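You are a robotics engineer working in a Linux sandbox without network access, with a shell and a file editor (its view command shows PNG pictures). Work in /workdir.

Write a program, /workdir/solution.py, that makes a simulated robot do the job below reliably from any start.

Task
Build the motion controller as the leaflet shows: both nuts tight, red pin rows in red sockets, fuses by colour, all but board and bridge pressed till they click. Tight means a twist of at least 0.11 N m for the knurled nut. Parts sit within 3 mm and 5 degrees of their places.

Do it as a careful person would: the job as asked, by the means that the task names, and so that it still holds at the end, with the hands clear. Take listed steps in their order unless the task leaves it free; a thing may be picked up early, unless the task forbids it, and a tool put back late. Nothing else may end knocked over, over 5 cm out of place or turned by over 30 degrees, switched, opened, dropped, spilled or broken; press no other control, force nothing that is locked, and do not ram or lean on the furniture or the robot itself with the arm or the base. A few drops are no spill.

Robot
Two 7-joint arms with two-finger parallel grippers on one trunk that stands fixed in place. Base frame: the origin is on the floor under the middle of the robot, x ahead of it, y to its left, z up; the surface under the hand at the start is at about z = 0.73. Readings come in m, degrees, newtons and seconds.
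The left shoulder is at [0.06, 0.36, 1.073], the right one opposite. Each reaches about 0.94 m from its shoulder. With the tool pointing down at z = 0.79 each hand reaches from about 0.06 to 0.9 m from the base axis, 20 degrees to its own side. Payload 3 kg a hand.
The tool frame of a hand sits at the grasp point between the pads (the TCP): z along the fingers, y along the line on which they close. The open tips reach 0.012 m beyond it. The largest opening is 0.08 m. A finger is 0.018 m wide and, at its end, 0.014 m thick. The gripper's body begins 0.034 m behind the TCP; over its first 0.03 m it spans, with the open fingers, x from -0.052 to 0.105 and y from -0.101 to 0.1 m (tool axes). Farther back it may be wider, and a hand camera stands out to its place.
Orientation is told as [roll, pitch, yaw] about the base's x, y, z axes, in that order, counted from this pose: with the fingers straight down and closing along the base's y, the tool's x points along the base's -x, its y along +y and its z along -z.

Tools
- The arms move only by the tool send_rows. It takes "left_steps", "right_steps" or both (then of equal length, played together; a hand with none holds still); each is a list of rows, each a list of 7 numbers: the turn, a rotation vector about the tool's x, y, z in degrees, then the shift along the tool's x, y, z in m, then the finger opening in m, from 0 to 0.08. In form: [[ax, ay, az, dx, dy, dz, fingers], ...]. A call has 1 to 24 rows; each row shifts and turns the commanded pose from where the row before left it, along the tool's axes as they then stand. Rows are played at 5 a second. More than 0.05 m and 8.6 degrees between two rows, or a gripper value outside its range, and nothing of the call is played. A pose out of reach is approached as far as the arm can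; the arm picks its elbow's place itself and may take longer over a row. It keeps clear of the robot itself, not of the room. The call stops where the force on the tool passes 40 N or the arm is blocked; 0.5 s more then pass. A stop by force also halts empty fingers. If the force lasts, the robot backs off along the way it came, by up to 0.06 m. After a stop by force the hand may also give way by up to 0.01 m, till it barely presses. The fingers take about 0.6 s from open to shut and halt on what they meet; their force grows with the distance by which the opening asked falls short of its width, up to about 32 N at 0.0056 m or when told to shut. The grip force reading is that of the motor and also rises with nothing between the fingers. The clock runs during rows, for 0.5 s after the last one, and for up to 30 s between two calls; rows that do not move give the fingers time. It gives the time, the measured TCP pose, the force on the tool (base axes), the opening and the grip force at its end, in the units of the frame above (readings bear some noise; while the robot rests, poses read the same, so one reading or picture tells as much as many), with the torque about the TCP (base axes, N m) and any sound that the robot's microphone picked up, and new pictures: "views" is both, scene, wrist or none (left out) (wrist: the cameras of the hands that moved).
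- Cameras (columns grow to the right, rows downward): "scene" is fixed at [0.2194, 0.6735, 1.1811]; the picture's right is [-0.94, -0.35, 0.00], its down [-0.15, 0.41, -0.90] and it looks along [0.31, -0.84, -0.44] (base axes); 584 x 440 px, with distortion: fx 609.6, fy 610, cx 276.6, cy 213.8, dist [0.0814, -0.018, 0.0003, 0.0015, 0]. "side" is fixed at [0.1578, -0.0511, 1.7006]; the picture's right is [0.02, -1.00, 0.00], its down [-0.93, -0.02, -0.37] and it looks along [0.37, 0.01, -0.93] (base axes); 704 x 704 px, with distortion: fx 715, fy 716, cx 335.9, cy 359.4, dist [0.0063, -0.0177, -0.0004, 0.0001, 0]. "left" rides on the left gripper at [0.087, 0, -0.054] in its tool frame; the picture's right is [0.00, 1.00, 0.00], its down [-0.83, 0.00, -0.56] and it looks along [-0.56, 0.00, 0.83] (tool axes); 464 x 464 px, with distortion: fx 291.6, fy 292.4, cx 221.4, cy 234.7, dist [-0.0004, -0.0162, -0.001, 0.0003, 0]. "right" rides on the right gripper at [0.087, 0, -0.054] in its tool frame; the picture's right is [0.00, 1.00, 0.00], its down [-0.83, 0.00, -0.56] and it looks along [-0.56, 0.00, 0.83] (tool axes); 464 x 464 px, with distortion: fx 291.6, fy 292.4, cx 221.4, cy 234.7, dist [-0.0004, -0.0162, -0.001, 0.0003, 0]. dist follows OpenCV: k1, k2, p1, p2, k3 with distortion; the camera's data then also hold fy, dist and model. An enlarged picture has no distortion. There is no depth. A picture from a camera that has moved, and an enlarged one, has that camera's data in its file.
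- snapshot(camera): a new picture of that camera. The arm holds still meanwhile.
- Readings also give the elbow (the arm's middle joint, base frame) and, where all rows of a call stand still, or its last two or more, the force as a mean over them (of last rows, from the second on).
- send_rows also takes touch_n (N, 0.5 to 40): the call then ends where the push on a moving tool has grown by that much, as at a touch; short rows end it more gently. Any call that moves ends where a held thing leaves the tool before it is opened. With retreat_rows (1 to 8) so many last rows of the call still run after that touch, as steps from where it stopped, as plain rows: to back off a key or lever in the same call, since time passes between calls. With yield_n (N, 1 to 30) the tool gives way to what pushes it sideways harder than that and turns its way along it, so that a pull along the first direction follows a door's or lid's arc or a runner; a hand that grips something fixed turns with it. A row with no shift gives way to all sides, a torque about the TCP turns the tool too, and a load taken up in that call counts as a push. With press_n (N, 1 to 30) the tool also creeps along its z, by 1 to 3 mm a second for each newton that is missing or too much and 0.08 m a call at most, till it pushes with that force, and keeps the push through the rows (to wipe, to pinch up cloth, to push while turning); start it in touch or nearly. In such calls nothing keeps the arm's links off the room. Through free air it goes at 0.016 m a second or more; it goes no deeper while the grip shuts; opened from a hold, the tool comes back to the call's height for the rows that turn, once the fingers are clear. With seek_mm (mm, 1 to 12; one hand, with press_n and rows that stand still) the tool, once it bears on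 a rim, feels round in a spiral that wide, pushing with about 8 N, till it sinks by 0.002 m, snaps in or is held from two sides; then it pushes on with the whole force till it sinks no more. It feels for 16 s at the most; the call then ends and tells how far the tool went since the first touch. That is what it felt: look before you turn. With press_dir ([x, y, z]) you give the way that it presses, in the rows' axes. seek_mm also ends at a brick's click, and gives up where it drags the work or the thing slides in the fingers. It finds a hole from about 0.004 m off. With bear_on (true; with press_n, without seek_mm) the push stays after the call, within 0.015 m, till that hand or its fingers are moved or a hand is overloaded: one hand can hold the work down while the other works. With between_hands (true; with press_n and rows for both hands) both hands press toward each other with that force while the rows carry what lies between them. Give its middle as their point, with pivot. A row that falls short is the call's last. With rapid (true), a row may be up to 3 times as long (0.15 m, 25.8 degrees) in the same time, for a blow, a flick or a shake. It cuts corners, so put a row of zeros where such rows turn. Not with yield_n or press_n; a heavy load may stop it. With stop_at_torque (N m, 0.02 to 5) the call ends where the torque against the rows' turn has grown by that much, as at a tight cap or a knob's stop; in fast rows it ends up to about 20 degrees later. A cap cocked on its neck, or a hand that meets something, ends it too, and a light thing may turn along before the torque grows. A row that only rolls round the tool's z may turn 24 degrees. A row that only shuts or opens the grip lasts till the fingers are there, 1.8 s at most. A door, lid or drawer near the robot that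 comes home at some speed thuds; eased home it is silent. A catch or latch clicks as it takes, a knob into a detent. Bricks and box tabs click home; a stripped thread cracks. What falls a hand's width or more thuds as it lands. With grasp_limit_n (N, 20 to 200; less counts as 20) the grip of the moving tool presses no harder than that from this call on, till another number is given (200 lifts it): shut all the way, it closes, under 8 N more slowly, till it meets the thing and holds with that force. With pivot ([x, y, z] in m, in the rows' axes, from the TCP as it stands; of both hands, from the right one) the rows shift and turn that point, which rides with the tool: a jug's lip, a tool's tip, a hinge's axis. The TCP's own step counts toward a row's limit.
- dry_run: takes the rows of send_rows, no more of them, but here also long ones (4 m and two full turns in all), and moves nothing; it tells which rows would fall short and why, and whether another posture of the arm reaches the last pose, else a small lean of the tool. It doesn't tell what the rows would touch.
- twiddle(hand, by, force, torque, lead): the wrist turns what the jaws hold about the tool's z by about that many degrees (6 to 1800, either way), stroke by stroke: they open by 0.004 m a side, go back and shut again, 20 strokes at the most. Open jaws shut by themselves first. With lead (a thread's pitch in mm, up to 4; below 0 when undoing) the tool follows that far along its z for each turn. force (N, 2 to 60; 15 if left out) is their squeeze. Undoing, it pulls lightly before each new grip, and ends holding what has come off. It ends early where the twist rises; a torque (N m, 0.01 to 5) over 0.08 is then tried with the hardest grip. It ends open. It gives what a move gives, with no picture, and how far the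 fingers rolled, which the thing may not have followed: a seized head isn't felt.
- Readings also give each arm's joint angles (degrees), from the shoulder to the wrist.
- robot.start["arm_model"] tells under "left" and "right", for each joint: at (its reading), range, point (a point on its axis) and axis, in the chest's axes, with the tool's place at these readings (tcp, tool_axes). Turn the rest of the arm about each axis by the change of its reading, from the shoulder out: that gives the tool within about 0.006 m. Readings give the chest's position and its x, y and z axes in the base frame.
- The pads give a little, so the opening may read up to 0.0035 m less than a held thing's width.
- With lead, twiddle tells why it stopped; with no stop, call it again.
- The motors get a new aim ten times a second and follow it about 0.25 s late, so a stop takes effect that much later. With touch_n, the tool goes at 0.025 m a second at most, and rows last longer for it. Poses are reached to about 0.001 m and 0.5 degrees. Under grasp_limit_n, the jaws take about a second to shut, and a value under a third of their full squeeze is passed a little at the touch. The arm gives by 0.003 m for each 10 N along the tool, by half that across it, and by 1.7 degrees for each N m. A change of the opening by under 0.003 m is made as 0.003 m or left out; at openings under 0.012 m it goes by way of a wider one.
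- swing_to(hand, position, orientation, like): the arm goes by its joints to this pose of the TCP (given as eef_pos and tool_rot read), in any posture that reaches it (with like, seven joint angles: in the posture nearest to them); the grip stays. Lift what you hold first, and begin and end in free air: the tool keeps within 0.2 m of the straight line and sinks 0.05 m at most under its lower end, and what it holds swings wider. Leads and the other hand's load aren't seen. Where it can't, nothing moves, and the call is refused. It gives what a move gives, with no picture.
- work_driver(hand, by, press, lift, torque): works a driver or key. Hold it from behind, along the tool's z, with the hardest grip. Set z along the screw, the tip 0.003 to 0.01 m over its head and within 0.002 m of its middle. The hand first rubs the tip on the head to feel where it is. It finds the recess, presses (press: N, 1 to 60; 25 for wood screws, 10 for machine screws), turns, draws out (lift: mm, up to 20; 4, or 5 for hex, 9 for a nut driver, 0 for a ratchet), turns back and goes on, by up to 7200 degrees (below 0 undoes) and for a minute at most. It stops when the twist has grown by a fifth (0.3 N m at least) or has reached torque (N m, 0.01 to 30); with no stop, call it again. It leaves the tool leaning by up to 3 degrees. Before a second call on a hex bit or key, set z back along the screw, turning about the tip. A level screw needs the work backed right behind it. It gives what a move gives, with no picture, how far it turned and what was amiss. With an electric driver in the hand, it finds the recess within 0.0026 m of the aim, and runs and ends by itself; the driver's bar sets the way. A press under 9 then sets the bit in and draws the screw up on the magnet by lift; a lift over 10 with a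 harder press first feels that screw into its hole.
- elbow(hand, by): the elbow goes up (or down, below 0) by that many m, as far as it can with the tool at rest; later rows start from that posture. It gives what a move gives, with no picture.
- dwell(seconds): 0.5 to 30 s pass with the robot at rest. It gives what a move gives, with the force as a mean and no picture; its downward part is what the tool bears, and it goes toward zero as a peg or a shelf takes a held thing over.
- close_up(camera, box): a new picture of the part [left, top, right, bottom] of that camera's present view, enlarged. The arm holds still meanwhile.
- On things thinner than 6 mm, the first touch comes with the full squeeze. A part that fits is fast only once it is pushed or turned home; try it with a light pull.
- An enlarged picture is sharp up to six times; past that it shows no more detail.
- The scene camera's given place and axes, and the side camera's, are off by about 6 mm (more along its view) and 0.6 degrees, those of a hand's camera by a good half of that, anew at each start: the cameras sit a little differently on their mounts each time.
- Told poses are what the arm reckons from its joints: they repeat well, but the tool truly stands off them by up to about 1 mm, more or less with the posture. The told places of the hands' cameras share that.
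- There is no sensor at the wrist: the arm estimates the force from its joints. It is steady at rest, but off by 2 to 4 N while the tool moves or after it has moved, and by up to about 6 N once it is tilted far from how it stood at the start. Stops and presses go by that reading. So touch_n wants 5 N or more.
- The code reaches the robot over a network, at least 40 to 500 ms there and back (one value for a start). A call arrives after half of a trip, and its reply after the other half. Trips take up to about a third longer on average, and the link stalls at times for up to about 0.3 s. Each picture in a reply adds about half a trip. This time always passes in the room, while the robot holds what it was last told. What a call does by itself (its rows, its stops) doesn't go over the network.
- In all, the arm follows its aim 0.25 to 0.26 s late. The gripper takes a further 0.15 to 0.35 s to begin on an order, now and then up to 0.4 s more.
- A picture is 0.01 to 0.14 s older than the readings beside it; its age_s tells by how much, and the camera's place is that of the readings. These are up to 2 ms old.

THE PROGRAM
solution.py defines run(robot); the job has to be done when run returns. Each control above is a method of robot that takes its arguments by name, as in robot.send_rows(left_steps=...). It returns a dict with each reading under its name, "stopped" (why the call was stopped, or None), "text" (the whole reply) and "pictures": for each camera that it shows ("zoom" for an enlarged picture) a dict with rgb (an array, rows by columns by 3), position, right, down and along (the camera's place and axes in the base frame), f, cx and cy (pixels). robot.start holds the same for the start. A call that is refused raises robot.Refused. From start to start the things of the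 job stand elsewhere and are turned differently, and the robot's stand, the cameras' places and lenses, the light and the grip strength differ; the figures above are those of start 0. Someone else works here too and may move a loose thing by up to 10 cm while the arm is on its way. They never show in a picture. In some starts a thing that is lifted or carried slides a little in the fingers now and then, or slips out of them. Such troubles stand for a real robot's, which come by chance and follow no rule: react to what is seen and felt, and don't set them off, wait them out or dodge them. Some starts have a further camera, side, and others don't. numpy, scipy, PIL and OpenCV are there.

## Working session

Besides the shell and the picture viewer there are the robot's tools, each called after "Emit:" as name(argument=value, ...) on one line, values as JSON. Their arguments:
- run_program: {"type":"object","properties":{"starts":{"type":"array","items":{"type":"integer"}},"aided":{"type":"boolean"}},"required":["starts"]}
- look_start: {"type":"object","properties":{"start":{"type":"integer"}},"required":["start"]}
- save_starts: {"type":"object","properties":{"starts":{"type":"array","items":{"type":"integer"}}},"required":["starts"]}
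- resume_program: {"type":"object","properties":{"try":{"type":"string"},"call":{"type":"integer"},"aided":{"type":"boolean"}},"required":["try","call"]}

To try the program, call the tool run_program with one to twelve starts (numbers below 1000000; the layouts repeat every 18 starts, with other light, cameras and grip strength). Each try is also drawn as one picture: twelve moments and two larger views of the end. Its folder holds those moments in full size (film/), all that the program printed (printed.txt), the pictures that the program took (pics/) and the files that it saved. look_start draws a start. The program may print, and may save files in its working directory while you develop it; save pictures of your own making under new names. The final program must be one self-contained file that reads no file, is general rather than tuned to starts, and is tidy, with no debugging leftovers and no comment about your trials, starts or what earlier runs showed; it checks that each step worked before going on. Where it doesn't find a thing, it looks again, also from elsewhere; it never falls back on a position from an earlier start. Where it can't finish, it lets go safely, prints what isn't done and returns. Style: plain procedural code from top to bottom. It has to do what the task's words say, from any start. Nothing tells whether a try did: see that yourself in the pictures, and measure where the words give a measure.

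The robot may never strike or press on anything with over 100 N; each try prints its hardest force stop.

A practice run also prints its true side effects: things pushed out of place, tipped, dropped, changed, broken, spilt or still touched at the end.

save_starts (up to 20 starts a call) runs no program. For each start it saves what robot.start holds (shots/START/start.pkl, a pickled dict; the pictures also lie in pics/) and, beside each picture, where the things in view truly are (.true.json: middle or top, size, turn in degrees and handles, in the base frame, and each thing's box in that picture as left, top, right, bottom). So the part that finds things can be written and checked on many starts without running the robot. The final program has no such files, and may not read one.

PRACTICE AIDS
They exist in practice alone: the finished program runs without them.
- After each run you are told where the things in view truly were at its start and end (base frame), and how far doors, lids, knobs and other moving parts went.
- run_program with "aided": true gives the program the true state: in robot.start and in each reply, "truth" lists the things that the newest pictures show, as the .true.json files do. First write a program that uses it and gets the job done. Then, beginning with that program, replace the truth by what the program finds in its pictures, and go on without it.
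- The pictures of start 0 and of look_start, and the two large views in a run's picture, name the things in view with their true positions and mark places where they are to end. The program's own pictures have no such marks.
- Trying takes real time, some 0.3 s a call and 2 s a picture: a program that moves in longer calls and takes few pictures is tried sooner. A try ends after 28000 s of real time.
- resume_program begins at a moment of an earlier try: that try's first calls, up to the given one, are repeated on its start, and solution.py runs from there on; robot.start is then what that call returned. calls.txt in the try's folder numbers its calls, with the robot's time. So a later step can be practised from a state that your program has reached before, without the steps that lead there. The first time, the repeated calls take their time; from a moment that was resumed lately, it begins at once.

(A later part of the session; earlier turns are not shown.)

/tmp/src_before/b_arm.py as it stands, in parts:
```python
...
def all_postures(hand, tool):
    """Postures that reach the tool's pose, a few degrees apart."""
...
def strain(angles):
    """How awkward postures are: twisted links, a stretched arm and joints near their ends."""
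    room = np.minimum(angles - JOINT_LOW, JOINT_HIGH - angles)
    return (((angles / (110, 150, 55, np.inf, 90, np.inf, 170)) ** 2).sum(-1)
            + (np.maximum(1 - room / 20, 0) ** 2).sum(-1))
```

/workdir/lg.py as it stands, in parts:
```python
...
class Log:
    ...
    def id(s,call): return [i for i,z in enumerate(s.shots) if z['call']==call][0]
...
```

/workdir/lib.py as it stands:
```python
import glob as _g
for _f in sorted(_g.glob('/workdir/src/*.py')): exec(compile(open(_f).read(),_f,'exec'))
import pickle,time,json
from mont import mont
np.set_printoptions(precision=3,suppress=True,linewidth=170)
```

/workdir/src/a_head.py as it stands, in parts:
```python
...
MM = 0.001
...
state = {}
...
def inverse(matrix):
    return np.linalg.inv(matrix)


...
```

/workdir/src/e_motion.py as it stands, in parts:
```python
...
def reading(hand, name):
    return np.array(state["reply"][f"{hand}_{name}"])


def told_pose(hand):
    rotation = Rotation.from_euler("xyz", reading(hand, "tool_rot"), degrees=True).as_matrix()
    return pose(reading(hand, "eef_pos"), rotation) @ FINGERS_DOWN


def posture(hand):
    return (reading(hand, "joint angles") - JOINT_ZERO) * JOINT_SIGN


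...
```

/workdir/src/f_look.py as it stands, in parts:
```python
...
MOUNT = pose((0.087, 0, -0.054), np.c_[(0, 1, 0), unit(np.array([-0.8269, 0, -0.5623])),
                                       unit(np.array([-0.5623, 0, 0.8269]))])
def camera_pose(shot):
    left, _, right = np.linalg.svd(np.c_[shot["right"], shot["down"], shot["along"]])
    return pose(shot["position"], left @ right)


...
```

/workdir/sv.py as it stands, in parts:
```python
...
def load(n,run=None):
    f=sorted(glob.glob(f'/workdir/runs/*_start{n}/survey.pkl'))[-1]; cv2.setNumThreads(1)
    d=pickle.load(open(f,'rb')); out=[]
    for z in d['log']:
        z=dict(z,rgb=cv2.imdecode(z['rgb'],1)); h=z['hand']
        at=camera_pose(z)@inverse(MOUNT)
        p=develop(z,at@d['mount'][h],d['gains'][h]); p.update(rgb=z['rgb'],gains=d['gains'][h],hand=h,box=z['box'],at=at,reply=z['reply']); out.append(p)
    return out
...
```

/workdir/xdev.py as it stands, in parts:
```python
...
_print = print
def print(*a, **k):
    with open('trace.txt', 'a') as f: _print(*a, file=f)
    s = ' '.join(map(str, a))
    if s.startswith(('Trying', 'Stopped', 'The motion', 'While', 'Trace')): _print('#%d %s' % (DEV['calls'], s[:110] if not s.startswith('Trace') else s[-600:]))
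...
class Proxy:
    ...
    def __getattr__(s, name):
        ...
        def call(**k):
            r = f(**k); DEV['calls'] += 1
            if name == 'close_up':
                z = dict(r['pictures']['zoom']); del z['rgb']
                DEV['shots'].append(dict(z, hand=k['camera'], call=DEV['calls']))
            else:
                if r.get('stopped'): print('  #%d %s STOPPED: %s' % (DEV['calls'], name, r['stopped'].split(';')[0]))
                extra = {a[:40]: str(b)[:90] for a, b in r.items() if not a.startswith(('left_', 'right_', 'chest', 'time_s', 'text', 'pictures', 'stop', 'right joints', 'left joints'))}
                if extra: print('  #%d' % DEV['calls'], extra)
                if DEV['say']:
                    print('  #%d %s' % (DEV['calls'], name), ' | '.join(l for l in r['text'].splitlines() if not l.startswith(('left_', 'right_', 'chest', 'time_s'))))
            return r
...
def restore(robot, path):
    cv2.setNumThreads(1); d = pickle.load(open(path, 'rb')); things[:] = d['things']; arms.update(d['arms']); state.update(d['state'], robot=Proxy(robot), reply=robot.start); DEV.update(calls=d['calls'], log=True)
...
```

```bash
cd /workdir; cat src/c_model.py
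```

```text
# ---------------------------------------------------------------------------------------------
# Models made of convex pieces, and what a camera sees of them
# ---------------------------------------------------------------------------------------------

COLOURS = ("wood", "purple", "red", "blue", "navy", "yellow", "green", "orange", "brass", "grey", "black", "any")
ANY = COLOURS.index("any")
WOOD = np.array([160.0, 128, 92])
# Hue and its spread, least and most saturation, least brightness; in glare the colours are paler.
HUES = (("wood", 31, 9.5, 0.31, 0.53, 34), ("purple", 275, 32, 0.25, 2, 20), ("red", 353, 21, 0.4, 2, 24),
        ("blue", 217, 24, 0.42, 2, 24), ("navy", 230, 38, 0.16, 2, 20), ("yellow", 50, 12, 0.62, 2, 50),
        ("green", 125, 52, 0.28, 2, 16), ("orange", 23, 11, 0.56, 2, 45), ("brass", 45, 21, 0.52, 2, 24),
        ("brass", 53, 13, 0.22, 2, 40), ("purple", 300, 38, 0.14, 2, 170), ("blue", 225, 28, 0.17, 2, 170),
        ("green", 115, 42, 0.14, 2, 170), ("red", 358, 16, 0.25, 2, 170))


def cuboid(colour, x, y, bottom, top, width, depth, bevel=0.0):
    half = np.array([width, depth, top - bottom]) / 2
    corners = SIGNS * half if not bevel else np.vstack([SIGNS * (half - bevel * (1 - axis)) for axis in np.eye(3)])
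    return colour, corners + (x, y, (bottom + top) / 2)


def plate(colour, bottom, top, width, depth, radius):
    angles = np.radians(np.arange(0, 91, 22.5))
    arc = np.c_[np.cos(angles), np.sin(angles)] * radius + (width / 2 - radius, depth / 2 - radius)
    return colour, np.vstack([np.c_[arc * sign[:2], np.full(len(arc), top if sign[2] > 0 else bottom)]
                              for sign in SIGNS])


def turned(colour, x, y, profile, sides=20):
    """A round piece from its (height, radius) pairs."""
    angles = np.arange(sides) * 2 * np.pi / sides
    return colour, np.vstack([np.c_[x + radius * np.cos(angles), y + radius * np.sin(angles), 0 * angles + height]
                              for height, radius in profile])


def spot(colour, x, y, height, radius):
    """A round mark or the mouth of a hole in a level face."""
    return turned(colour, x, y, ((height - 0.1, radius), (height + 0.02, radius)), 24)


def make_model(pieces, error=0.07):
    """A model of these pieces, whose edges lie about that many mm off the real ones."""
    corners, planes, edges, faces, owner = [], [], [], [], []
    for index, (_, points) in enumerate(pieces):
        hull = ConvexHull(points)
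        same = np.abs(hull.equations[:, None] - hull.equations).max(2) < 1e-6
        face = same.argmax(1)
        first = sum(map(len, corners))
        for one, (triangle, neighbours) in enumerate(zip(hull.simplices, hull.neighbors)):
            for side, two in enumerate(neighbours):
                if face[one] < face[two]:
                    edges.append(np.delete(triangle, side) + first)
                    faces.append(hull.equations[[one, two], :3])
                    owner.append(index)
        corners.append(points * MM)
        planes.append(hull.equations[np.unique(face)] * (1, 1, 1, MM))
    return dict(corners=np.vstack(corners), planes=planes, edges=np.array(edges), faces=np.array(faces),
                owner=np.array(owner), colour=np.array([COLOURS.index(colour) for colour, _ in pieces]),
                low=np.array([points.min(0) for points in corners]),
                high=np.array([points.max(0) for points in corners]), error=error * MM)


def middle_of(model):
    return (model["low"].min(0) + model["high"].max(0)) / 2


def project(picture, points):
    local = moved(inverse(picture["pose"]), points)
    return local[..., :2] / np.maximum(local[..., 2:], 1e-4) * picture["f"] + picture["centre"]


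def rays(picture, pixels):
    """Directions in the base frame, of length 1 along the camera's axis."""
    flat = (np.asarray(pixels, float) - picture["centre"]) / picture["f"]
    return np.concatenate([flat, np.ones(flat.shape[:-1] + (1,))], -1) @ picture["pose"][:3, :3].T


def on_level(picture, pixels, height):
    ways, eye = rays(picture, pixels), picture["pose"][:3, 3]
    return eye + ways * (height - eye[2]) / np.minimum(ways[..., 2:], -1e-3)


def cast(picture, pixels, scene):
    """For each pixel: the depth, the entry of the scene [(model, pose)], its piece and the colour met."""
    ways = rays(picture, pixels)
    depth = np.full(len(ways), np.inf)
    entry, piece, colour = np.full((3, len(ways)), -1)
    for number, (model, place) in enumerate(scene):
        ends = np.where(SIGNS[None] < 0, model["low"][:, None], model["high"][:, None])
        outline = project(picture, moved(place, ends))
        low, high = outline.min(1), outline.max(1)
        covered = np.nonzero(((pixels >= low.min(0)) & (pixels <= high.max(0))).all(1))[0]
        if not len(covered):
            continue
        eye, local = moved(inverse(place), picture["pose"][:3, 3]), ways[covered] @ place[:3, :3]
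        u, v = pixels[covered].T
        for index, planes in enumerate(model["planes"]):
            near = np.nonzero((u >= low[index, 0]) & (u <= high[index, 0])
                              & (v >= low[index, 1]) & (v <= high[index, 1]))[0]
            if not len(near):
                continue
            slope = planes[:, :3] @ local[near].T + 1e-15
            reach = -(planes[:, :3] @ eye + planes[:, 3])[:, None] / slope
            enter = np.where(slope < 0, reach, -np.inf).max(0)
            hit = (enter > 0) & (enter < np.where(slope > 0, reach, np.inf).min(0)) & (enter < depth[covered[near]])
            rows = covered[near[hit]]
            depth[rows], entry[rows], piece[rows], colour[rows] = enter[hit], number, index, model["colour"][index]
    return depth, entry, piece, colour


def visible_edges(picture, model, place, others, spacing):
    """Points on those edges of the model that the picture should show, about spacing pixels apart."""
    ends = moved(place, model["corners"])[model["edges"]]
    facing = np.einsum("eki,ei->ek", model["faces"] @ place[:3, :3].T, picture["pose"][:3, 3] - ends[:, 0]) > 0
    crease = facing.all(1) & ((model["faces"][:, 0] * model["faces"][:, 1]).sum(1) < 0.5)
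    ahead = (moved(inverse(picture["pose"]), ends)[..., 2] > 0.02).all(1)
    span = np.diff(project(picture, ends), axis=1)[:, 0]
    count = np.round(np.linalg.norm(span, axis=1) / spacing + 0.25).astype(int)
    count = np.minimum(count, 400) * (((facing.sum(1) == 1) | crease) & ahead)
    edge = np.repeat(np.arange(len(ends)), count)
    share = (np.arange(len(edge)) - np.repeat(np.cumsum(count) - count, count) + 0.5) / count[edge]
    points = ends[edge, 0] + share[:, None] * (ends[edge, 1] - ends[edge, 0])
    pixels = project(picture, points)
    keep = ((pixels > 6) & (pixels < picture["size"] - 7)).all(1)
    edge, share, points, pixels = edge[keep], share[keep], points[keep], pixels[keep]
    normal = unit(span[edge])[:, ::-1] * (1, -1)
    met = cast(picture, np.vstack([pixels - normal, pixels + normal]), [(model, place)] + others)
    depth, entry, piece, colour = (values.reshape(2, -1) for values in met)
    own = (entry == 0) & (piece == model["owner"][edge])
    outer, column = own[0].astype(int), np.arange(len(edge))
    inside, outside = model["colour"][model["owner"][edge]], colour[outer, column]
    behind = depth[outer, column] - moved(inverse(picture["pose"]), points)[:, 2]
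    contour = (own.sum(0) == 1) & (behind > -0.5 * MM) & ((inside != outside) | (behind > 2 * MM))
    keep = contour | (own.all(0) & crease[edge])
    return {key: values[keep] for key, values in dict(
        points=moved(inverse(place), points), normal=normal * (2 * outer - 1)[:, None], inside=inside,
        outside=outside, edge=edge, share=share).items()}


def within(values, low, high, soft):
    return np.clip(np.minimum(values - low, high - values) / (2 * soft) + 0.5, 0, 1)


def colour_shares(rgb):
    """For each colour, how well each pixel of a white-balanced picture fits it, from 0 to 255."""
    hue, saturation, value = cv2.split(cv2.cvtColor(cv2.GaussianBlur(rgb, (0, 0), 0.7), cv2.COLOR_RGB2HSV))
    shares = {}
    for name, middle, spread, palest, deepest, darkest in HUES:
        share = (within((hue - middle + 180) % 360 - 180, -spread, spread, 1.5 + spread / 6)
                 * within(saturation, palest, deepest, 0.04) * within(value, darkest, 999, darkest / 4))
        shares[name] = np.maximum(shares.get(name, 0), share)
    dull = within(saturation, -1, 0.31, 0.04)
    shares["grey"] = dull * within(value, 52, 999, 10)
    shares["black"] = np.maximum(within(value, -99, 30, 6), dull * within(value, -99, 95, 15))
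    shares["any"] = 0.5 + 0 * hue
    return np.array([np.uint8(255 * shares[name]) for name in COLOURS])


def develop(shot, place, gains):
    """A picture ready for measuring, taken by a camera at this place."""
    rgb = shot["rgb"].astype(np.float32) * np.float32(gains)
    return dict(pose=place, f=shot["f"], centre=np.array([shot["cx"], shot["cy"]]), size=len(rgb),
                smooth=np.int16(cv2.GaussianBlur(np.sqrt(rgb + 8) * 1000, (0, 0), 0.9)), shares=colour_shares(rgb),
                open=np.ones(rgb.shape[:2], np.uint8))


def wood_gains(rgb):
    """The gains that give the table top its usual colour."""
    pixels = cv2.blur(rgb.astype(np.float32), (5, 5))[::3, ::3].reshape(-1, 3) + 1
    tint = np.log(pixels[:, ::2] / pixels[:, 1:2])
    middle = np.log(WOOD[::2] / WOOD[1])
    for spread in (0.2, 0.12, 0.08, 0.08):
        wood = (np.linalg.norm(tint - middle, axis=1) < spread) & (pixels[:, 1] > 35) & (pixels[:, 0] < 250)
        if wood.sum() < 200:
            return np.ones(3)
        middle = np.median(tint[wood], 0)
    return WOOD / (np.exp([middle[0], 0, middle[1]]) * np.percentile(pixels[wood, 1], 65))


def evidence(picture, colour, low, high, step=1):
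    """How much each cell between low and high speaks for the colour rather than for bare table."""
    field = np.zeros((high - low)[::-1], np.float32)
    first, last = np.clip([low, high], 0, picture["size"] // step)
    if (last > first).all():
        part = np.s_[first[1] * step:last[1] * step, first[0] * step:last[0] * step]
        share, wood = (picture["shares"][index][part] / np.float32(255) for index in (colour, 0))
        value = share * (1 - wood) - (1 - share) * (0.3 + 0.7 * wood) if colour else 2 * (wood - 1)
        (left, top), (right, bottom) = first - low, last - low
        field[top:bottom, left:right] = cv2.resize(value * picture["open"][part], (int(right - left), int(bottom - top)),
                                                   interpolation=cv2.INTER_AREA)
    return field


def best_matches(picture, model, candidates, radius, others=(), normal=(0, 0, 1), detail=36, rim=0.0):
    """Slides each candidate pose in its plane to where the colours fit best: (area, share, pose), best first.

    With a rim, bare table is expected that far round the outline.
    """
    eye = picture["pose"][:3, 3]
    scale = picture["f"] / max(moved(inverse(picture["pose"]) @ candidates[0], middle_of(model))[2], 0.03)
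    step = max(1, int(round(np.linalg.norm(model["high"].max(0) - model["low"].min(0)) * scale / detail)))
    reach, rim = int(radius * scale / step) + 1, int(np.ceil(rim * scale / step))
    outlines = np.array([project(picture, moved(place, model["corners"])) for place in candidates])
    outlines = np.clip(outlines, -picture["size"], 2 * picture["size"]) / step
    lows, highs = np.int64(np.floor(outlines.min(1))) - rim, np.int64(np.ceil(outlines.max(1))) + 1 + rim
    fields = {colour: evidence(picture, colour, lows.min(0) - reach, highs.max(0) + reach, step)
              for colour in {0, *model["colour"]} - {ANY}}
    offsets = np.stack(np.meshgrid(*[np.arange(-reach, reach + 1)] * 2), -1).reshape(-1, 2)
    found = []
    for place, low, high in zip(candidates, lows, highs):
        cells = np.stack(np.meshgrid(np.arange(low[0], high[0]), np.arange(low[1], high[1])), -1)
        _, entry, _, colour = cast(picture, (cells.reshape(-1, 2) + 0.5) * step - 0.5, [(model, place), *others])
        entry, colour = entry.reshape(cells.shape[:2]), colour.reshape(cells.shape[:2])
        around = cv2.dilate(np.uint8(entry == 0), np.ones((2 * rim + 1, 2 * rim + 1), np.uint8)) & (entry < 0)
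        colour = np.where((entry == 0) & (colour != ANY), colour, around - 1.0)
        (left, top), (right, bottom) = low - lows.min(0), high - lows.min(0) + 2 * reach
        total = np.zeros(len(offsets))
        for index in np.unique(colour[colour >= 0]):
            total += cv2.matchTemplate(fields[index][top:bottom, left:right], np.float32(colour == index),
                                       cv2.TM_CCORR).ravel()
        best = (total - 1e-3 * (offsets ** 2).sum(1)).argmax()
        middle = moved(place, middle_of(model))
        way = rays(picture, project(picture, middle) + offsets[best] * step)
        slid = eye + way * np.dot(middle - eye, normal) / np.dot(way, normal)
        found.append((total[best] * (step / scale) ** 2, total[best] / max((colour > 0).sum(), 1),
                      pose(slid - middle) @ place))
    return sorted(found, key=lambda match: -match[0])


def find_edges(picture, pixels, edges, window):
    """How far off each edge lies in the picture, along its normal, and how sure that is."""
    steps = np.arange(-np.ceil(window) - 3, np.ceil(window) + 3.1, 0.5)
    normal = edges["normal"]
    at = pixels[:, None] + steps[:, None] * normal[:, None]
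    values = sum(cv2.remap(picture["smooth"], np.float32(at + aside * (normal[:, ::-1] * (1, -1))[:, None]), None,
                           cv2.INTER_LINEAR, borderMode=cv2.BORDER_REPLICATE) / 150 for aside in (-1.3, 0, 1.3))
    slope = np.linalg.norm(values[:, 6:-4] - values[:, 4:-6], axis=2)
    u, v = np.clip(np.rint(at).astype(int), 0, picture["size"] - 1).transpose(2, 0, 1)
    own = picture["shares"][edges["inside"][:, None], v, u] / 255
    inner, outer = (own[:, :-12] + own[:, 2:-10]) / 2, (own[:, 12:] + own[:, 10:-2]) / 2
    same = (edges["inside"] == edges["outside"])[:, None]
    colours = (0.25 + 0.75 * inner) * (1 - 0.6 * np.where(same, 1 - outer, outer))
    before, top, after = slope[:, :-2], slope[:, 1:-1], slope[:, 2:]
    sure = ((top >= before) & (top > after)) * np.clip((top - 2) / 8, 0, None) ** 0.5 * colours
    best = np.arange(len(sure)), (sure * np.exp(-0.7 * (steps[6:-6] / window) ** 2)).argmax(1)
    bend = np.maximum(2 * top - before - after, 1e-6)
    return steps[6:-6][best[1]] + 0.25 * np.clip((after - before) / bend, -1, 1)[best], np.minimum(sure[best], 1)


def fit_pose(pictures, model, place, slack, others=(), axes=None, windows=(6, 4, 2.5, 1.5)):
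    """Refines a pose on the edges in the pictures; gives it and the share of the edges that were found.

    slack is how far the pose may stray from the given one along (mm) and about (degrees) the axes.
    """
    axes = np.eye(3) if axes is None else axes
    expected = place
    stiffness = 1 / (np.array(slack) * np.repeat((MM, np.pi / 180), 3)) ** 2
    middle, share = middle_of(model), 0.0
    for window in windows:
        found, centre = [], moved(place, middle)
        for picture in pictures:
            size = np.linalg.norm(np.ptp(project(picture, moved(place, model["corners"])), axis=0))
            edges = visible_edges(picture, model, place, list(others), np.clip(size / 70, 2, 5))
            if len(edges["points"]) < 8:
                continue
            points = moved(place, edges["points"])
            pixels = project(picture, points)
            error = model["error"] * picture["f"] / np.linalg.norm(centre - picture["pose"][:3, 3])
            grain = max(error, 1)
            offset, weight = find_edges(picture, pixels, edges, window * grain)
            along = np.stack([((project(picture, points + 1e-5 * axis) - pixels) * edges["normal"]).sum(1) / 1e-5
                              for axis in axes.T], 1) / grain
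            # All the points of an edge share the error that the model has there.
            variance = 4 + np.bincount(edges["edge"], weight)[edges["edge"]] * (error / grain) ** 2
            found.append((np.c_[along, np.cross((points - centre) @ axes, along)], offset / grain, weight, variance))
        if not found:
            return place, 0.0
        slopes, offsets, weights, variances = map(np.concatenate, zip(*found))
        strayed = np.r_[(centre - moved(expected, middle)) @ axes,
                        to_vector(place @ inverse(expected))[3:] @ axes]
        step = np.zeros(6)
        for tolerance in (1.0, 0.7, 0.5, 0.35, 0.3, 0.3):
            trust = weights / variances / (1 + ((offsets - slopes @ step) / (window * tolerance)) ** 2)
            step = np.linalg.solve(slopes.T @ (slopes * trust[:, None]) + np.diag(stiffness),
                                   slopes.T @ (trust * offsets) - stiffness * strayed)
        place = pose(centre) @ from_vector(np.r_[axes @ step[:3], axes @ step[3:]]) @ pose(-centre) @ place
        share = np.mean((np.abs(offsets - slopes @ step) < 1) & (weights > 0.15))
    return place, share
```

```bash
cd /workdir; ls runs | tail -12; grep -v "^  #.* \(measure_loose\|measure_held\|pick\|pass_over\) " runs/023_start5/trace.txt | sed -n 1,140p | cut -c1-230
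```

```text
020_start0
021_start0
021_start1
021_start2
021_start3
022_start3
023_start0
023_start2
023_start3
023_start4
023_start5
023_start6
CHECKPOINT -2 call 33 time 29.4
#33 t=29 cpu=21 find_controller 
  #35 find_controller right [-0.4 -0.   1.  -0.1 -0.  -0. ] 0.94
  #37 find_controller right [ 0.1  0.  -0.1 -0.  -0.   0. ] 0.94
CHECKPOINT -1 call 37 time 54.1
CHECKPOINT 0 call 37 time 54.1
#37 t=54 cpu=33 pick board at [0.5081, 0.1872, 0.7299] up 1.00 left cost 0.4 w 15.9
  #44 closed gap 15.7 grip 25.5
#46 t=78 cpu=34 enter 0 board left
  #51 measure_controller left [-1.  -2.6 -0.5 -0.  -0.1 -0.1] 0.98
  #54 send_rows STOPPED: stopped in row 8 (left hand): the force on the tool changed by as much as was asked
  #54 height 0.2 off [0.5 0.3] F [1.2 0.5 0.8] gap 15.7
  #54 height 0.2 off [0.5 0.3] F [1.2 0.5 0.8] gap 15.7
  #57 height_seen left [ 0.   0.2  0.6 -0.3 -0.1  0.1] 0.87
  #57 height_seen left [ 0.   0.2  0.6 -0.3 -0.1  0.1] 0.87
  #57 height_seen left [ 0.   0.2  0.6 -0.3 -0.1  0.1] 0.87
  #57 height_seen left [ 0.   0.2  0.6 -0.3 -0.1  0.1] 0.87
  height seen 0.6
CHECKPOINT 1 call 57 time 94.9
#57 t=95 cpu=35 pick nut at [0.4055, -0.2572, 0.73] up 1.00 right cost 0.9 w 17.8
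  #64 closed gap 16.8 grip 26.4
#66 t=109 cpu=36 enter 1 nut right
  #70 measure_controller right [ 0.6  2.5  1.6  0.  -0.1  0.5] 0.73
  #74 measure_controller right [-0.2 -0.1 -0.2 -0.2  0.1  0. ] 0.75
  #76 send_rows STOPPED: stopped in row 6 (right hand): the force on the tool changed by as much as was asked
  #76 height 4.9 off [0.1 0.5] F [1.4 0.  0. ] gap 16.8
  #76 height 4.9 off [0.1 0.5] F [1.4 0.  0. ] gap 16.8
#77 t=124 cpu=37 tighten 
  #79 twiddle STOPPED: the force on the tool passed its limit at 40 N (the readings are from after the stop)
  #79 {'stops so far': '1, the hardest at 40 N', 'fingers rolled': 560.0, 'strokes': 4}
  #80 {'stops so far': '1, the hardest at 40 N'}
  #81 measure_controller right [-0.3  2.2  0.1  0.  -0.  -1.1] 0.77
  #82 height_seen right [ 0.1 -0.2 -1.1  0.   0.   0. ] 0.07
  #82 height_seen right [ 0.2 -0.7  3.5  0.  -0.  -0. ] 0.77
  #82 height_seen right [ 0.2 -0.7  3.5  0.  -0.  -0. ] 0.76
  #82 height_seen right [ 0.2 -0.7  3.5  0.  -0.  -0. ] 0.76
  height seen 3.46
  #83 {'stops so far': '1, the hardest at 40 N'}
  #84 twiddle STOPPED: the force on the tool passed its limit at 40 N (the readings are from after the stop)
  #84 {'stops so far': '2, the hardest at 40 N', 'fingers rolled': 920.0, 'strokes': 6}
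  #85 {'stops so far': '2, the hardest at 40 N'}
  #86 measure_controller right [ 1.5 -0.3  0.   0.  -0.   0.3] 0.81
  #87 height_seen right [-0.  -0.   1.9  0.  -0.   0. ] 0.71
  #87 height_seen right [-0.  -0.   1.9  0.  -0.   0. ] 0.71
  #87 height_seen right [-0. -0.  2.  0. -0.  0.] 0.71
  #87 height_seen right [ 0.   0.   4.9 -0.  -0.   0. ] 0.19
  height seen 1.95
  #88 {'stops so far': '2, the hardest at 40 N'}
  #89 twiddle STOPPED: the twist at the wrist rose to the torque asked for
  #89 {'stops so far': '2, the hardest at 40 N', 'fingers rolled': 762.0, 'strokes': 7}
  #90 {'stops so far': '2, the hardest at 40 N'}
  #91 measure_controller right [-0.9  0.1 -0.  -0.  -0.  -0.1] 0.79
  #92 height_seen right [ 0.1 -0.4  0.2  0.  -0.   0. ] 0.77
  #92 height_seen right [ 0.1 -0.4  0.2  0.  -0.   0. ] 0.77
  #92 height_seen right [ 0.1 -0.2  3.9  0.   0.   0. ] 0.15
  #92 height_seen right [ 0.  -0.1  4.2 -0.  -0.   0. ] 0.10
  height seen 0.23
  #93 {'stops so far': '2, the hardest at 40 N'}
  #94 {'stops so far': '2, the hardest at 40 N'}
  #95 {'stops so far': '2, the hardest at 40 N'}
  #96 {'stops so far': '2, the hardest at 40 N'}
  #97 {'stops so far': '2, the hardest at 40 N'}
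  #98 {'stops so far': '2, the hardest at 40 N'}
  #99 {'stops so far': '2, the hardest at 40 N'}
  #100 {'stops so far': '2, the hardest at 40 N'}
  #101 {'stops so far': '2, the hardest at 40 N'}
  #101 twist 0.012
  #102 {'stops so far': '2, the hardest at 40 N'}
  #103 {'stops so far': '2, the hardest at 40 N'}
  #104 {'stops so far': '2, the hardest at 40 N'}
  #105 {'stops so far': '2, the hardest at 40 N'}
  #106 {'stops so far': '2, the hardest at 40 N'}
  #107 {'stops so far': '2, the hardest at 40 N'}
  #108 {'stops so far': '2, the hardest at 40 N'}
  #109 {'stops so far': '2, the hardest at 40 N'}
  #110 {'stops so far': '2, the hardest at 40 N'}
  #110 twist 0.283
  #111 {'stops so far': '2, the hardest at 40 N'}
  #112 {'stops so far': '2, the hardest at 40 N'}
  #113 {'stops so far': '2, the hardest at 40 N'}
  #114 {'stops so far': '2, the hardest at 40 N'}
  #115 {'stops so far': '2, the hardest at 40 N'}
  #116 {'stops so far': '2, the hardest at 40 N'}
  #117 {'stops so far': '2, the hardest at 40 N'}
  #118 {'stops so far': '2, the hardest at 40 N'}
  #119 {'stops so far': '2, the hardest at 40 N'}
  #119 twist 0.106
  #120 {'stops so far': '2, the hardest at 40 N'}
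  #121 {'stops so far': '2, the hardest at 40 N'}
  #122 {'stops so far': '2, the hardest at 40 N'}
  #123 {'stops so far': '2, the hardest at 40 N'}
  #124 {'stops so far': '2, the hardest at 40 N'}
  #125 {'stops so far': '2, the hardest at 40 N'}
  #126 {'stops so far': '2, the hardest at 40 N'}
  #127 {'stops so far': '2, the hardest at 40 N'}
  #128 {'stops so far': '2, the hardest at 40 N'}
  #128 twist -0.059
  #129 {'stops so far': '2, the hardest at 40 N'}
  #130 {'stops so far': '2, the hardest at 40 N'}
  #131 {'stops so far': '2, the hardest at 40 N'}
  #132 {'stops so far': '2, the hardest at 40 N'}
  #133 {'stops so far': '2, the hardest at 40 N'}
  #134 {'stops so far': '2, the hardest at 40 N'}
  #135 {'stops so far': '2, the hardest at 40 N'}
  #136 {'stops so far': '2, the hardest at 40 N'}
  #137 {'stops so far': '2, the hardest at 40 N'}
  #137 twist 0.318
  #138 {'stops so far': '2, the hardest at 40 N'}
  #139 {'stops so far': '2, the hardest at 40 N'}
  #140 {'stops so far': '2, the hardest at 40 N'}
  #141 {'stops so far': '2, the hardest at 40 N'}
  #142 {'stops so far': '2, the hardest at 40 N'}
  #143 {'stops so far': '2, the hardest at 40 N'}
  #144 {'stops so far': '2, the hardest at 40 N'}
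  #145 {'stops so far': '2, the hardest at 40 N'}
  #146 {'stops so far': '2, the hardest at 40 N'}
  #146 twist 0.165
  #147 {'stops so far': '2, the hardest at 40 N'}
  #148 {'stops so far': '2, the hardest at 40 N'}
CHECKPOINT 2 call 148 time 388.0
#148 t=388 cpu=39 pick nut at [0.4422, -0.4047, 0.73] up 1.00 right cost 0.5 w 17.8
  #149 {'stops so far': '2, the hardest at 40 N'}
  #150 {'stops so far': '2, the hardest at 40 N'}
  #152 {'stops so far': '2, the hardest at 40 N'}
  #154 {'stops so far': '2, the hardest at 40 N'}
  #155 {'stops so far': '2, the hardest at 40 N'}
  #155 closed gap 17.1 grip 25.6
  #156 {'stops so far': '2, the hardest at 40 N'}
#157 t=401 cpu=40 enter 2 nut right
  #158 {'stops so far': '2, the hardest at 40 N'}
  #160 measure_controller right [-0.  -0.  -0.7  0.   0.1  0.1] 0.74
  #161 {'stops so far': '2, the hardest at 40 N'}
  #164 measure_controller right [-0.4 -0.1  0.3  0.   0.1 -0. ] 0.66
  #165 {'stops so far': '2, the hardest at 40 N'}
  #166 send_rows STOPPED: stopped in row 5 (right hand): the force on the tool changed by as much as was asked
  #166 {'stops so far': '2, the hardest at 40 N'}
  #166 height 7.2 off [0.5 0.9] F [-1.1 -1.4  2. ] gap 17.1
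  #167 {'stops so far': '2, the hardest at 40 N'}
  #167 height 4.2 off [0.3 0.3] F [-5.5 -3.2 10.7] gap 17.1
  #168 {'stops so far': '2, the hardest at 40 N'}
```

```bash
cd /workdir; sed -i "s/'right joints', 'left joints'))}/'right joints', 'left joints', 'stops so'))}/" xdev.py; grep -v "stops so far': '[0-9], the hardest at [0-9]* N'}" runs/023_start5/trace.txt | sed -n '/^#157/,+40p' | cut -c1-200; export OMP_NUM_THREADS=1; python3 lg.py 023_start5 -74 -82 -87 -92 -164 -173
```

```text
#157 t=401 cpu=40 enter 2 nut right
  #159 measure_held right [-0.1 -0.1  0.1  0.1 -0.3 -0.1] 0.89
  #160 measure_controller right [-0.  -0.  -0.7  0.   0.1  0.1] 0.74
  #162 measure_held right [-0.1 -0.   0.1  0.1 -0.1 -0.1] 0.91
  #164 measure_controller right [-0.4 -0.1  0.3  0.   0.1 -0. ] 0.66
  #166 send_rows STOPPED: stopped in row 5 (right hand): the force on the tool changed by as much as was asked
  #166 height 7.2 off [0.5 0.9] F [-1.1 -1.4  2. ] gap 17.1
  #167 height 4.2 off [0.3 0.3] F [-5.5 -3.2 10.7] gap 17.1
#168 t=416 cpu=41 tighten 
  #170 twiddle STOPPED: the grip shut on nothing
  #170 {'stops so far': '2, the hardest at 40 N', 'fingers rolled': 190.0, 'strokes': 2}
  #172 measure_controller right [-9.3 -2.4 -0.3  0.   0.  -0.1] 0.05
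  #173 height_seen right [ 0.  -0.  -0.9  0.   0.   0. ] 0.07
  #173 height_seen right [-0.  -0.   2.1 -0.  -0.  -0. ] 0.01
  #173 height_seen right [-0.   0.   5.2 -0.  -0.   0. ] 0.03
  #173 height_seen right [-0.  0.  6. -0. -0. -0.] 0.05
  height seen None
  #175 twiddle STOPPED: the jaws are shut, and hold nothing
  #175 {'stops so far': '2, the hardest at 40 N', 'fingers rolled': 0.0, 'strokes': 0}
  #177 measure_controller right [-10.6  -2.7  -0.4   0.    0.   -0.1] 0.05
  #178 height_seen right [ 0.   0.  -0.4  0.   0.   0. ] 0.05
  #178 height_seen right [ 0.  -0.  -0.4  0.   0.   0. ] 0.05
  #178 height_seen right [-0. -0.  5. -0. -0.  0.] 0.02
  #178 height_seen right [-0.   0.   6.1 -0.   0.  -0. ] 0.04
  height seen None
  #180 twiddle STOPPED: the jaws are shut, and hold nothing
  #180 {'stops so far': '2, the hardest at 40 N', 'fingers rolled': 0.0, 'strokes': 0}
  #182 measure_controller right [-11.8  -2.6  -0.3  -0.   -0.   -0.1] 0.05
  #183 height_seen right [-0.  -0.  -0.1 -0.   0.   0. ] 0.01
  #183 height_seen right [-0.   0.   3.7  0.  -0.   0. ] 0.04
  #183 height_seen right [-0.  -0.   5.2 -0.  -0.   0. ] 0.04
  #183 height_seen right [-0. -0.  6. -0. -0.  0.] 0.10
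  height seen None
  #185 twiddle STOPPED: the jaws are shut, and hold nothing
  #185 {'stops so far': '2, the hardest at 40 N', 'fingers rolled': 0.0, 'strokes': 0}
  #187 measure_controller right [-10.6  -2.8  -0.3   0.    0.    0. ] 0.05
  #188 height_seen right [ 0.   0.  -1.4  0.   0.   0. ] 0.05
  #188 height_seen right [-0.   0.   3.1 -0.  -0.  -0. ] 0.02
  #188 height_seen right [-0.   0.   5.5 -0.   0.  -0. ] 0.05
  #188 height_seen right [-0.  -0.   5.9 -0.   0.   0. ] 0.08
  height seen None
```

View /workdir/v/a.jpg

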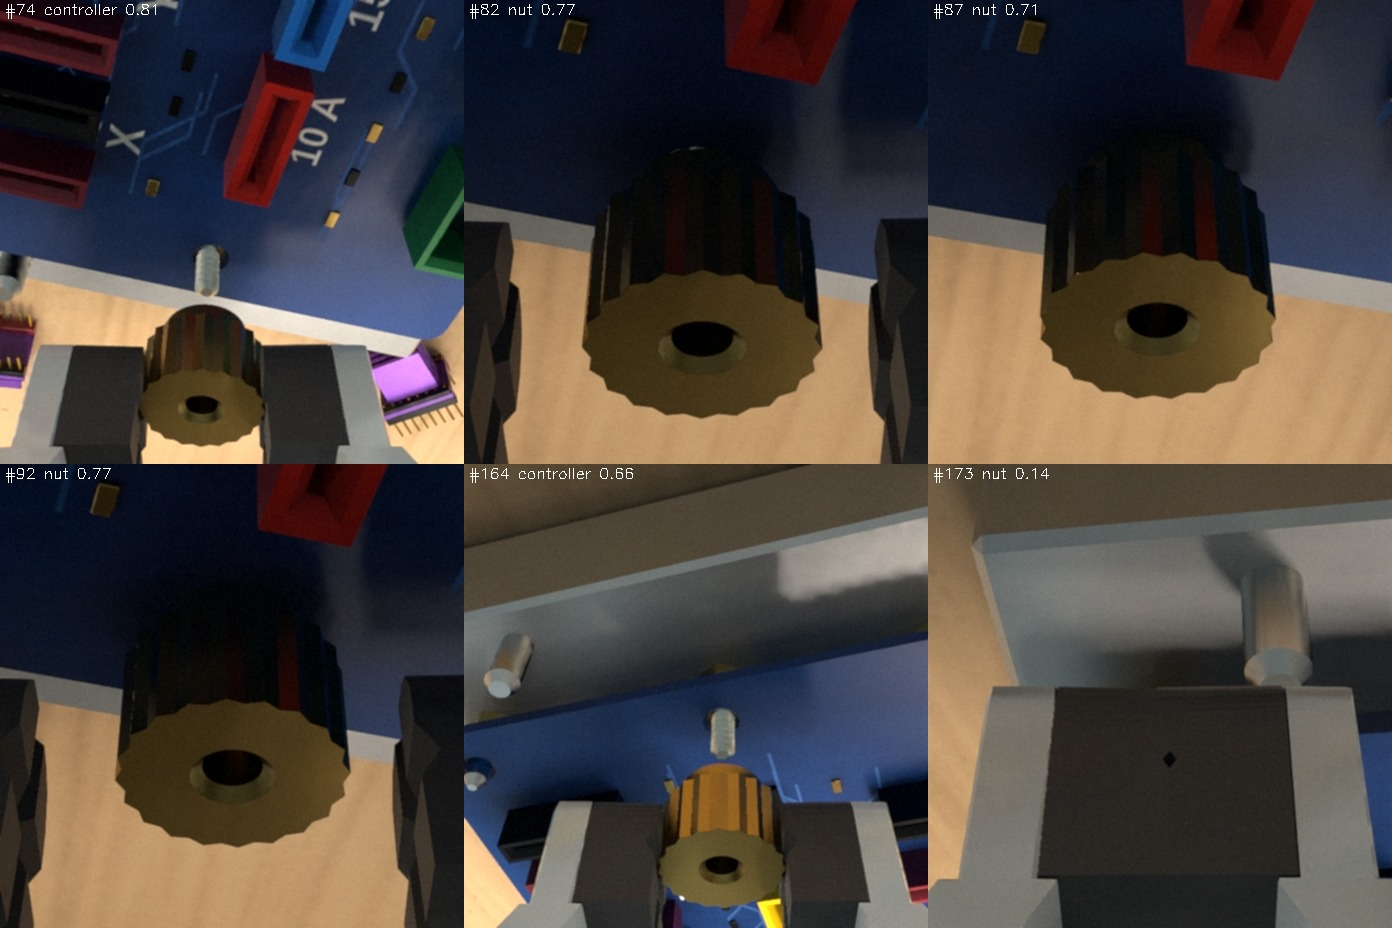

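```bash
cd /workdir; ls runs/023_start5 | head -40; sed -n '76,92p;165,172p' runs/023_start5/calls.txt | cut -c1-300
```

```text
calls.txt
cp_-1.pkl
cp_-2.pkl
cp_0.pkl
cp_1.pkl
cp_10.pkl
cp_11.pkl
cp_12.pkl
cp_13.pkl
cp_14.pkl
cp_15.pkl
cp_2.pkl
cp_3.pkl
cp_4.pkl
cp_5.pkl
cp_6.pkl
cp_7.pkl
cp_8.pkl
cp_9.pkl
film
film.png
log.pkl
pics
printed.txt
solution.py
trace.txt
76 123.0 s send_rows
77 124.4 s send_rows
78 125.4 s send_rows
79 158.9 s twiddle
80 162.9 s send_rows
81 163.2 s close_up
82 163.9 s close_up
83 165.3 s send_rows
84 225.3 s twiddle
85 230.7 s send_rows
86 231.0 s close_up
87 231.7 s close_up
88 233.0 s send_rows
89 294.0 s twiddle
90 296.2 s send_rows
91 296.5 s close_up
92 297.2 s close_up
165 410.2 s send_rows
166 411.9 s send_rows
167 413.9 s send_rows
168 416.2 s send_rows
169 417.2 s send_rows
170 445.1 s twiddle
171 446.3 s send_rows
172 446.6 s close_up
```

```bash
cd /workdir; export OMP_NUM_THREADS=1; cat > /tmp/a.py <<'E'
from lg import *
L=Log('023_start5')
for c in (74,81,86,91,164,172):
    z=L.shots[L.id(c)]; tool=camera_pose(z)@inverse(MOUNT)
    P=all_postures('right',tool); k=np.argsort(strain(P))[:1]
    print(c,tool[:3,3].round(4),np.degrees(np.arctan2(tool[1,1],tool[0,1])-np.pi/2).round(1),P[k].round(0))
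d=pickle.load(open('runs/023_start5/cp_2.pkl','rb'))
print([ (t['kind'],t['pose'][:3,3].round(3)) for t in d['things'] if t['kind'] in('power supply','nut')])
E
python3 /tmp/a.py 2>&1 || (cp /tmp/a.py a_.py; python3 a_.py); ls runs/023_start5/film; ls runs/023_start5/pics | head
```

```text
74 [ 0.464 -0.033  0.809] -258.6 [[  33.   23.    5. -134.   -6.  158.  -13.]]
81 [ 0.468 -0.033  0.796] -258.9 [[  30.   25.    7. -132.   -9.  157.  -11.]]
86 [ 0.47  -0.035  0.796] -259.8 [[  32.   25.    5. -132.   -5.  156.  -13.]]
91 [ 0.468 -0.034  0.796] -259.2 [[  33.   25.    5. -132.   -6.  157.  -13.]]
164 [ 0.454 -0.194  0.808] 70.8 [[  17.   14.    5. -150.   -4.  164.   -0.]]
172 [ 0.454 -0.194  0.796] 70.3 [[  19.   16.    3. -150.   -4.  166.    0.]]
[('power supply', array([ 0.465, -0.114,  0.764])), ('nut', array([ 0.467, -0.033,  0.773])), ('nut', array([ 0.442, -0.405,  0.73 ]))]
00_0s.png
01_52s.png
02_86s.png
03_125s.png
04_347s.png
05_445s.png
06_611s.png
07_756s.png
08_1038s.png
09_1417s.png
10_1585s.png
11_1822s.png
000_left.json
000_left.png
000_right.json
000_right.png
000_scene.json
000_scene.png
000_side.json
000_side.png
005_zoom.json
005_zoom.png
```

```bash
cd /workdir; python3 - <<'E'
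import cv2,numpy as np
a=[cv2.imread('runs/023_start5/film/'+f) for f in ('04_347s.png','05_445s.png')]
print(a[0].shape)
cv2.imwrite('v/a.jpg',np.hstack(a))
E
```

```text
(400, 640, 3)
```

View /workdir/v/a.jpg

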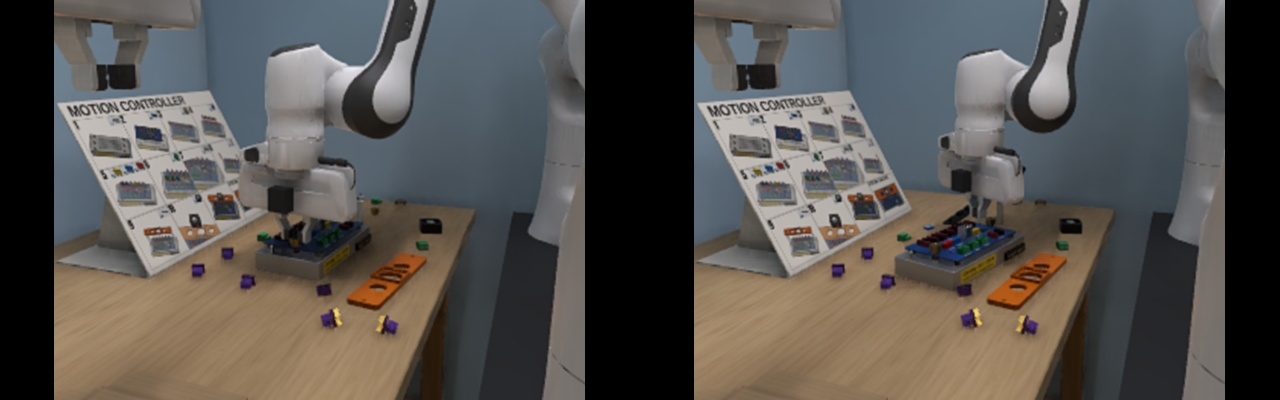

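```bash
cd /workdir; cat build.py; cat > e5.py <<'E'
def show(tag, hand='right'):
    r = state['reply']; t = told_pose(hand)
    _print(tag, 't=%.0f' % r['time_s'], 'p', ((t[:3, 3] - P0) / MM).round(1), 'rot', reading(hand, 'tool_rot'), 'F', reading(hand, 'force'), 'gap %.1f' % (reading(hand, 'finger_gap') / MM), 'q', posture(hand).round(0), (r.get('stopped') or '')[:60], r.get('fingers rolled'), r.get('strokes'))
def run(robot):
    global P0
    restore(robot, '/workdir/runs/023_start5/cp_2.pkl')
    hand = 'right'; P0 = told_pose(hand)[:3, 3]
    show('start')
    for k in range(4):
        state['reply'] = robot.twiddle(hand=hand, by=100, force=15, lead=0.05, torque=0.2)
        show('tw')
        if k == 0: _print(state['reply']['text'][:600])
        robot.snapshot(camera='right')
E
python3 build.py xdev.py e5.py
```

```text
import glob,sys
def source(extra=None,upto='z'):
    s=''.join(open(f).read() for f in sorted(glob.glob('/workdir/src/*.py')) if f.split('/')[-1][0]<=upto)
    if extra: s+='\n'+open(extra).read()
    return s.rstrip()+'\n'
if __name__=='__main__':
    open('/workdir/solution.py','w').write(''.join([source()]+['\n\n'+open(f).read() for f in sys.argv[1:]]))
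```

Emit:
resume_program(try="023_start5", call=169)

```text
start 5: the program ran to its end; ended at 464 s after 8 calls; force stops 2, the hardest at 40 N; side effects: ctl nut1 is still touched; picture: runs/024_start5/film.png
truly, at the start (base frame, m): power supply middle [0.458, -0.113, 0.755], turned -94.0 degrees; control board middle [0.508, 0.188, 0.742], turned 26.0 degrees; fan bridge middle [0.316, -0.052, 0.736], turned -97.0 degrees; stepper driver middle [0.509, 0.049, 0.737], turned 94.0 degrees; stepper driver middle [0.352, 0.116, 0.737], turned 30.0 degrees; stepper driver middle [0.281, 0.106, 0.737], turned -175.0 degrees; stepper driver middle [0.393, 0.035, 0.737], turned -45.0 degrees; stepper driver middle [0.605, 0.038, 0.737], turned 113.0 degrees; stepper driver middle [0.601, -0.046, 0.737], turned 122.0 degrees; radio module middle [0.404, -0.498, 0.738], turned 178.0 degrees; ten amp fuse middle [0.539, -0.46, 0.733], turned 101.0 degrees; fifteen amp fuse middle [0.574, -0.235, 0.733], turned -114.0 degrees; twenty amp fuse middle [0.465, -0.26, 0.733], turned 137.0 degrees; terminal block middle [0.301, -0.217, 0.736], turned -148.0 degrees; terminal block middle [0.583, -0.149, 0.736], turned 83.0 degrees; terminal block middle [0.46, -0.491, 0.736], turned 86.0 degrees
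truly, at the end (base frame, m): power supply middle [0.455, -0.099, 0.755], turned -96.0 degrees; control board middle [0.458, -0.099, 0.782], turned -96.0 degrees; fan bridge middle [0.316, -0.052, 0.736], turned -97.0 degrees; stepper driver middle [0.509, 0.049, 0.737], turned 94.0 degrees; stepper driver middle [0.352, 0.116, 0.737], turned 30.0 degrees; stepper driver middle [0.281, 0.106, 0.737], turned -175.0 degrees; stepper driver middle [0.393, 0.035, 0.737], turned -45.0 degrees; stepper driver middle [0.605, 0.038, 0.737], turned 113.0 degrees; stepper driver middle [0.601, -0.046, 0.737], turned 122.0 degrees; radio module middle [0.404, -0.498, 0.738], turned 178.0 degrees; ten amp fuse middle [0.539, -0.46, 0.733], turned 101.0 degrees; fifteen amp fuse middle [0.574, -0.235, 0.733], turned -114.0 degrees; twenty amp fuse middle [0.465, -0.26, 0.733], turned 137.0 degrees; terminal block middle [0.301, -0.217, 0.736], turned -148.0 degrees; terminal block middle [0.583, -0.149, 0.736], turned 83.0 degrees; terminal block middle [0.46, -0.491, 0.736], turned 86.0 degrees
start t=417 p [0. 0. 0.] rot [ 0.  -0.1 70.4] F [ 0.  -0.6  1.7] gap 26.2 q [  16.   16.    6. -150.   -6.  166.    2.]  None None
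tw t=425 p [ 0.1 -0.6 -0.3] rot [  0.4   0.1 -30. ] F [-0.8 -1.3  2. ] gap 28.3 q [  34.   17.   -9. -150.   12.  166.   89.]  100.0 2
time_s: 425.2
left_eef_pos: [0.4202, 0.4, 1.0498]
left_tool_rot: [0.2, 0.1, 0.0]
left_force: [0.2, 0.0, -0.1]
left_mean force: [0.35, 0.29, -0.23]
left_wrist_torque: [0.17, -0.09, 0.22]
left_finger_gap: 0.0196
left_grasp_force: 0.0
left_joint angles: [-5.9, -31.9, -0.3, 153.1, -0.4, 58.9, -5.9]
left_elbow: [-0.0371, 0.3499, 1.3851]
right_eef_pos: [0.4527, -0.1927, 0.7928]
right_tool_rot: [0.4, 0.1, -30.0]
right_force: [-0.8, -1.3, 2.0]
right_mean force: [-1.01, -0.95, 1.86]
right_wrist_torque: [0.2, -0.06, -0.17]
right_finger_gap: 0.0283
right_grasp_force: 0.0
right_joint angles: [34.3, 16.6, 
tw t=458 p [ 2.2 -1.9 -0.1] rot [  0.3   0.2 -60.1] F [-1.1 -0.2  2.4] gap 0.3 q [  42.   17.  -15. -149.   19.  166.  114.] the grip shut on nothing 90.0 2
tw t=461 p [ 2.2 -1.9  0. ] rot [  0.3   0.2 -60.1] F [-1.2 -0.4  2.1] gap 0.3 q [  42.   17.  -15. -149.   19.  166.  114.] the jaws are shut, and hold nothing 0.0 0
tw t=464 p [ 2.2 -1.9 -0.1] rot [  0.3   0.2 -60.1] F [-1.1 -0.4  2. ] gap 0.3 q [  42.   17.  -15. -149.   19.  166.  114.] the jaws are shut, and hold nothing 0.0 0
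```

```bash
cd /workdir; ls runs/024_start5/pics runs/024_start5/film | tail -32; python3 - <<'E'
import cv2,numpy as np,glob
fs=sorted(glob.glob('runs/024_start5/pics/*_right.png'))[-4:-1]
print(fs)
cv2.imwrite('v/a.jpg',np.hstack([cv2.imread(f) for f in fs]))
E
```

```text
runs/024_start5/film:
00_0s.png
01_10s.png
02_27s.png
03_68s.png
04_86s.png
05_99s.png
06_118s.png
07_159s.png
08_310s.png
09_347s.png
10_407s.png
11_464s.png

runs/024_start5/pics:
197_right.json
197_right.png
200_right.json
200_right.png
202_right.json
202_right.png
204_right.json
204_right.png
['runs/024_start5/pics/197_right.png', 'runs/024_start5/pics/200_right.png', 'runs/024_start5/pics/202_right.png']
```

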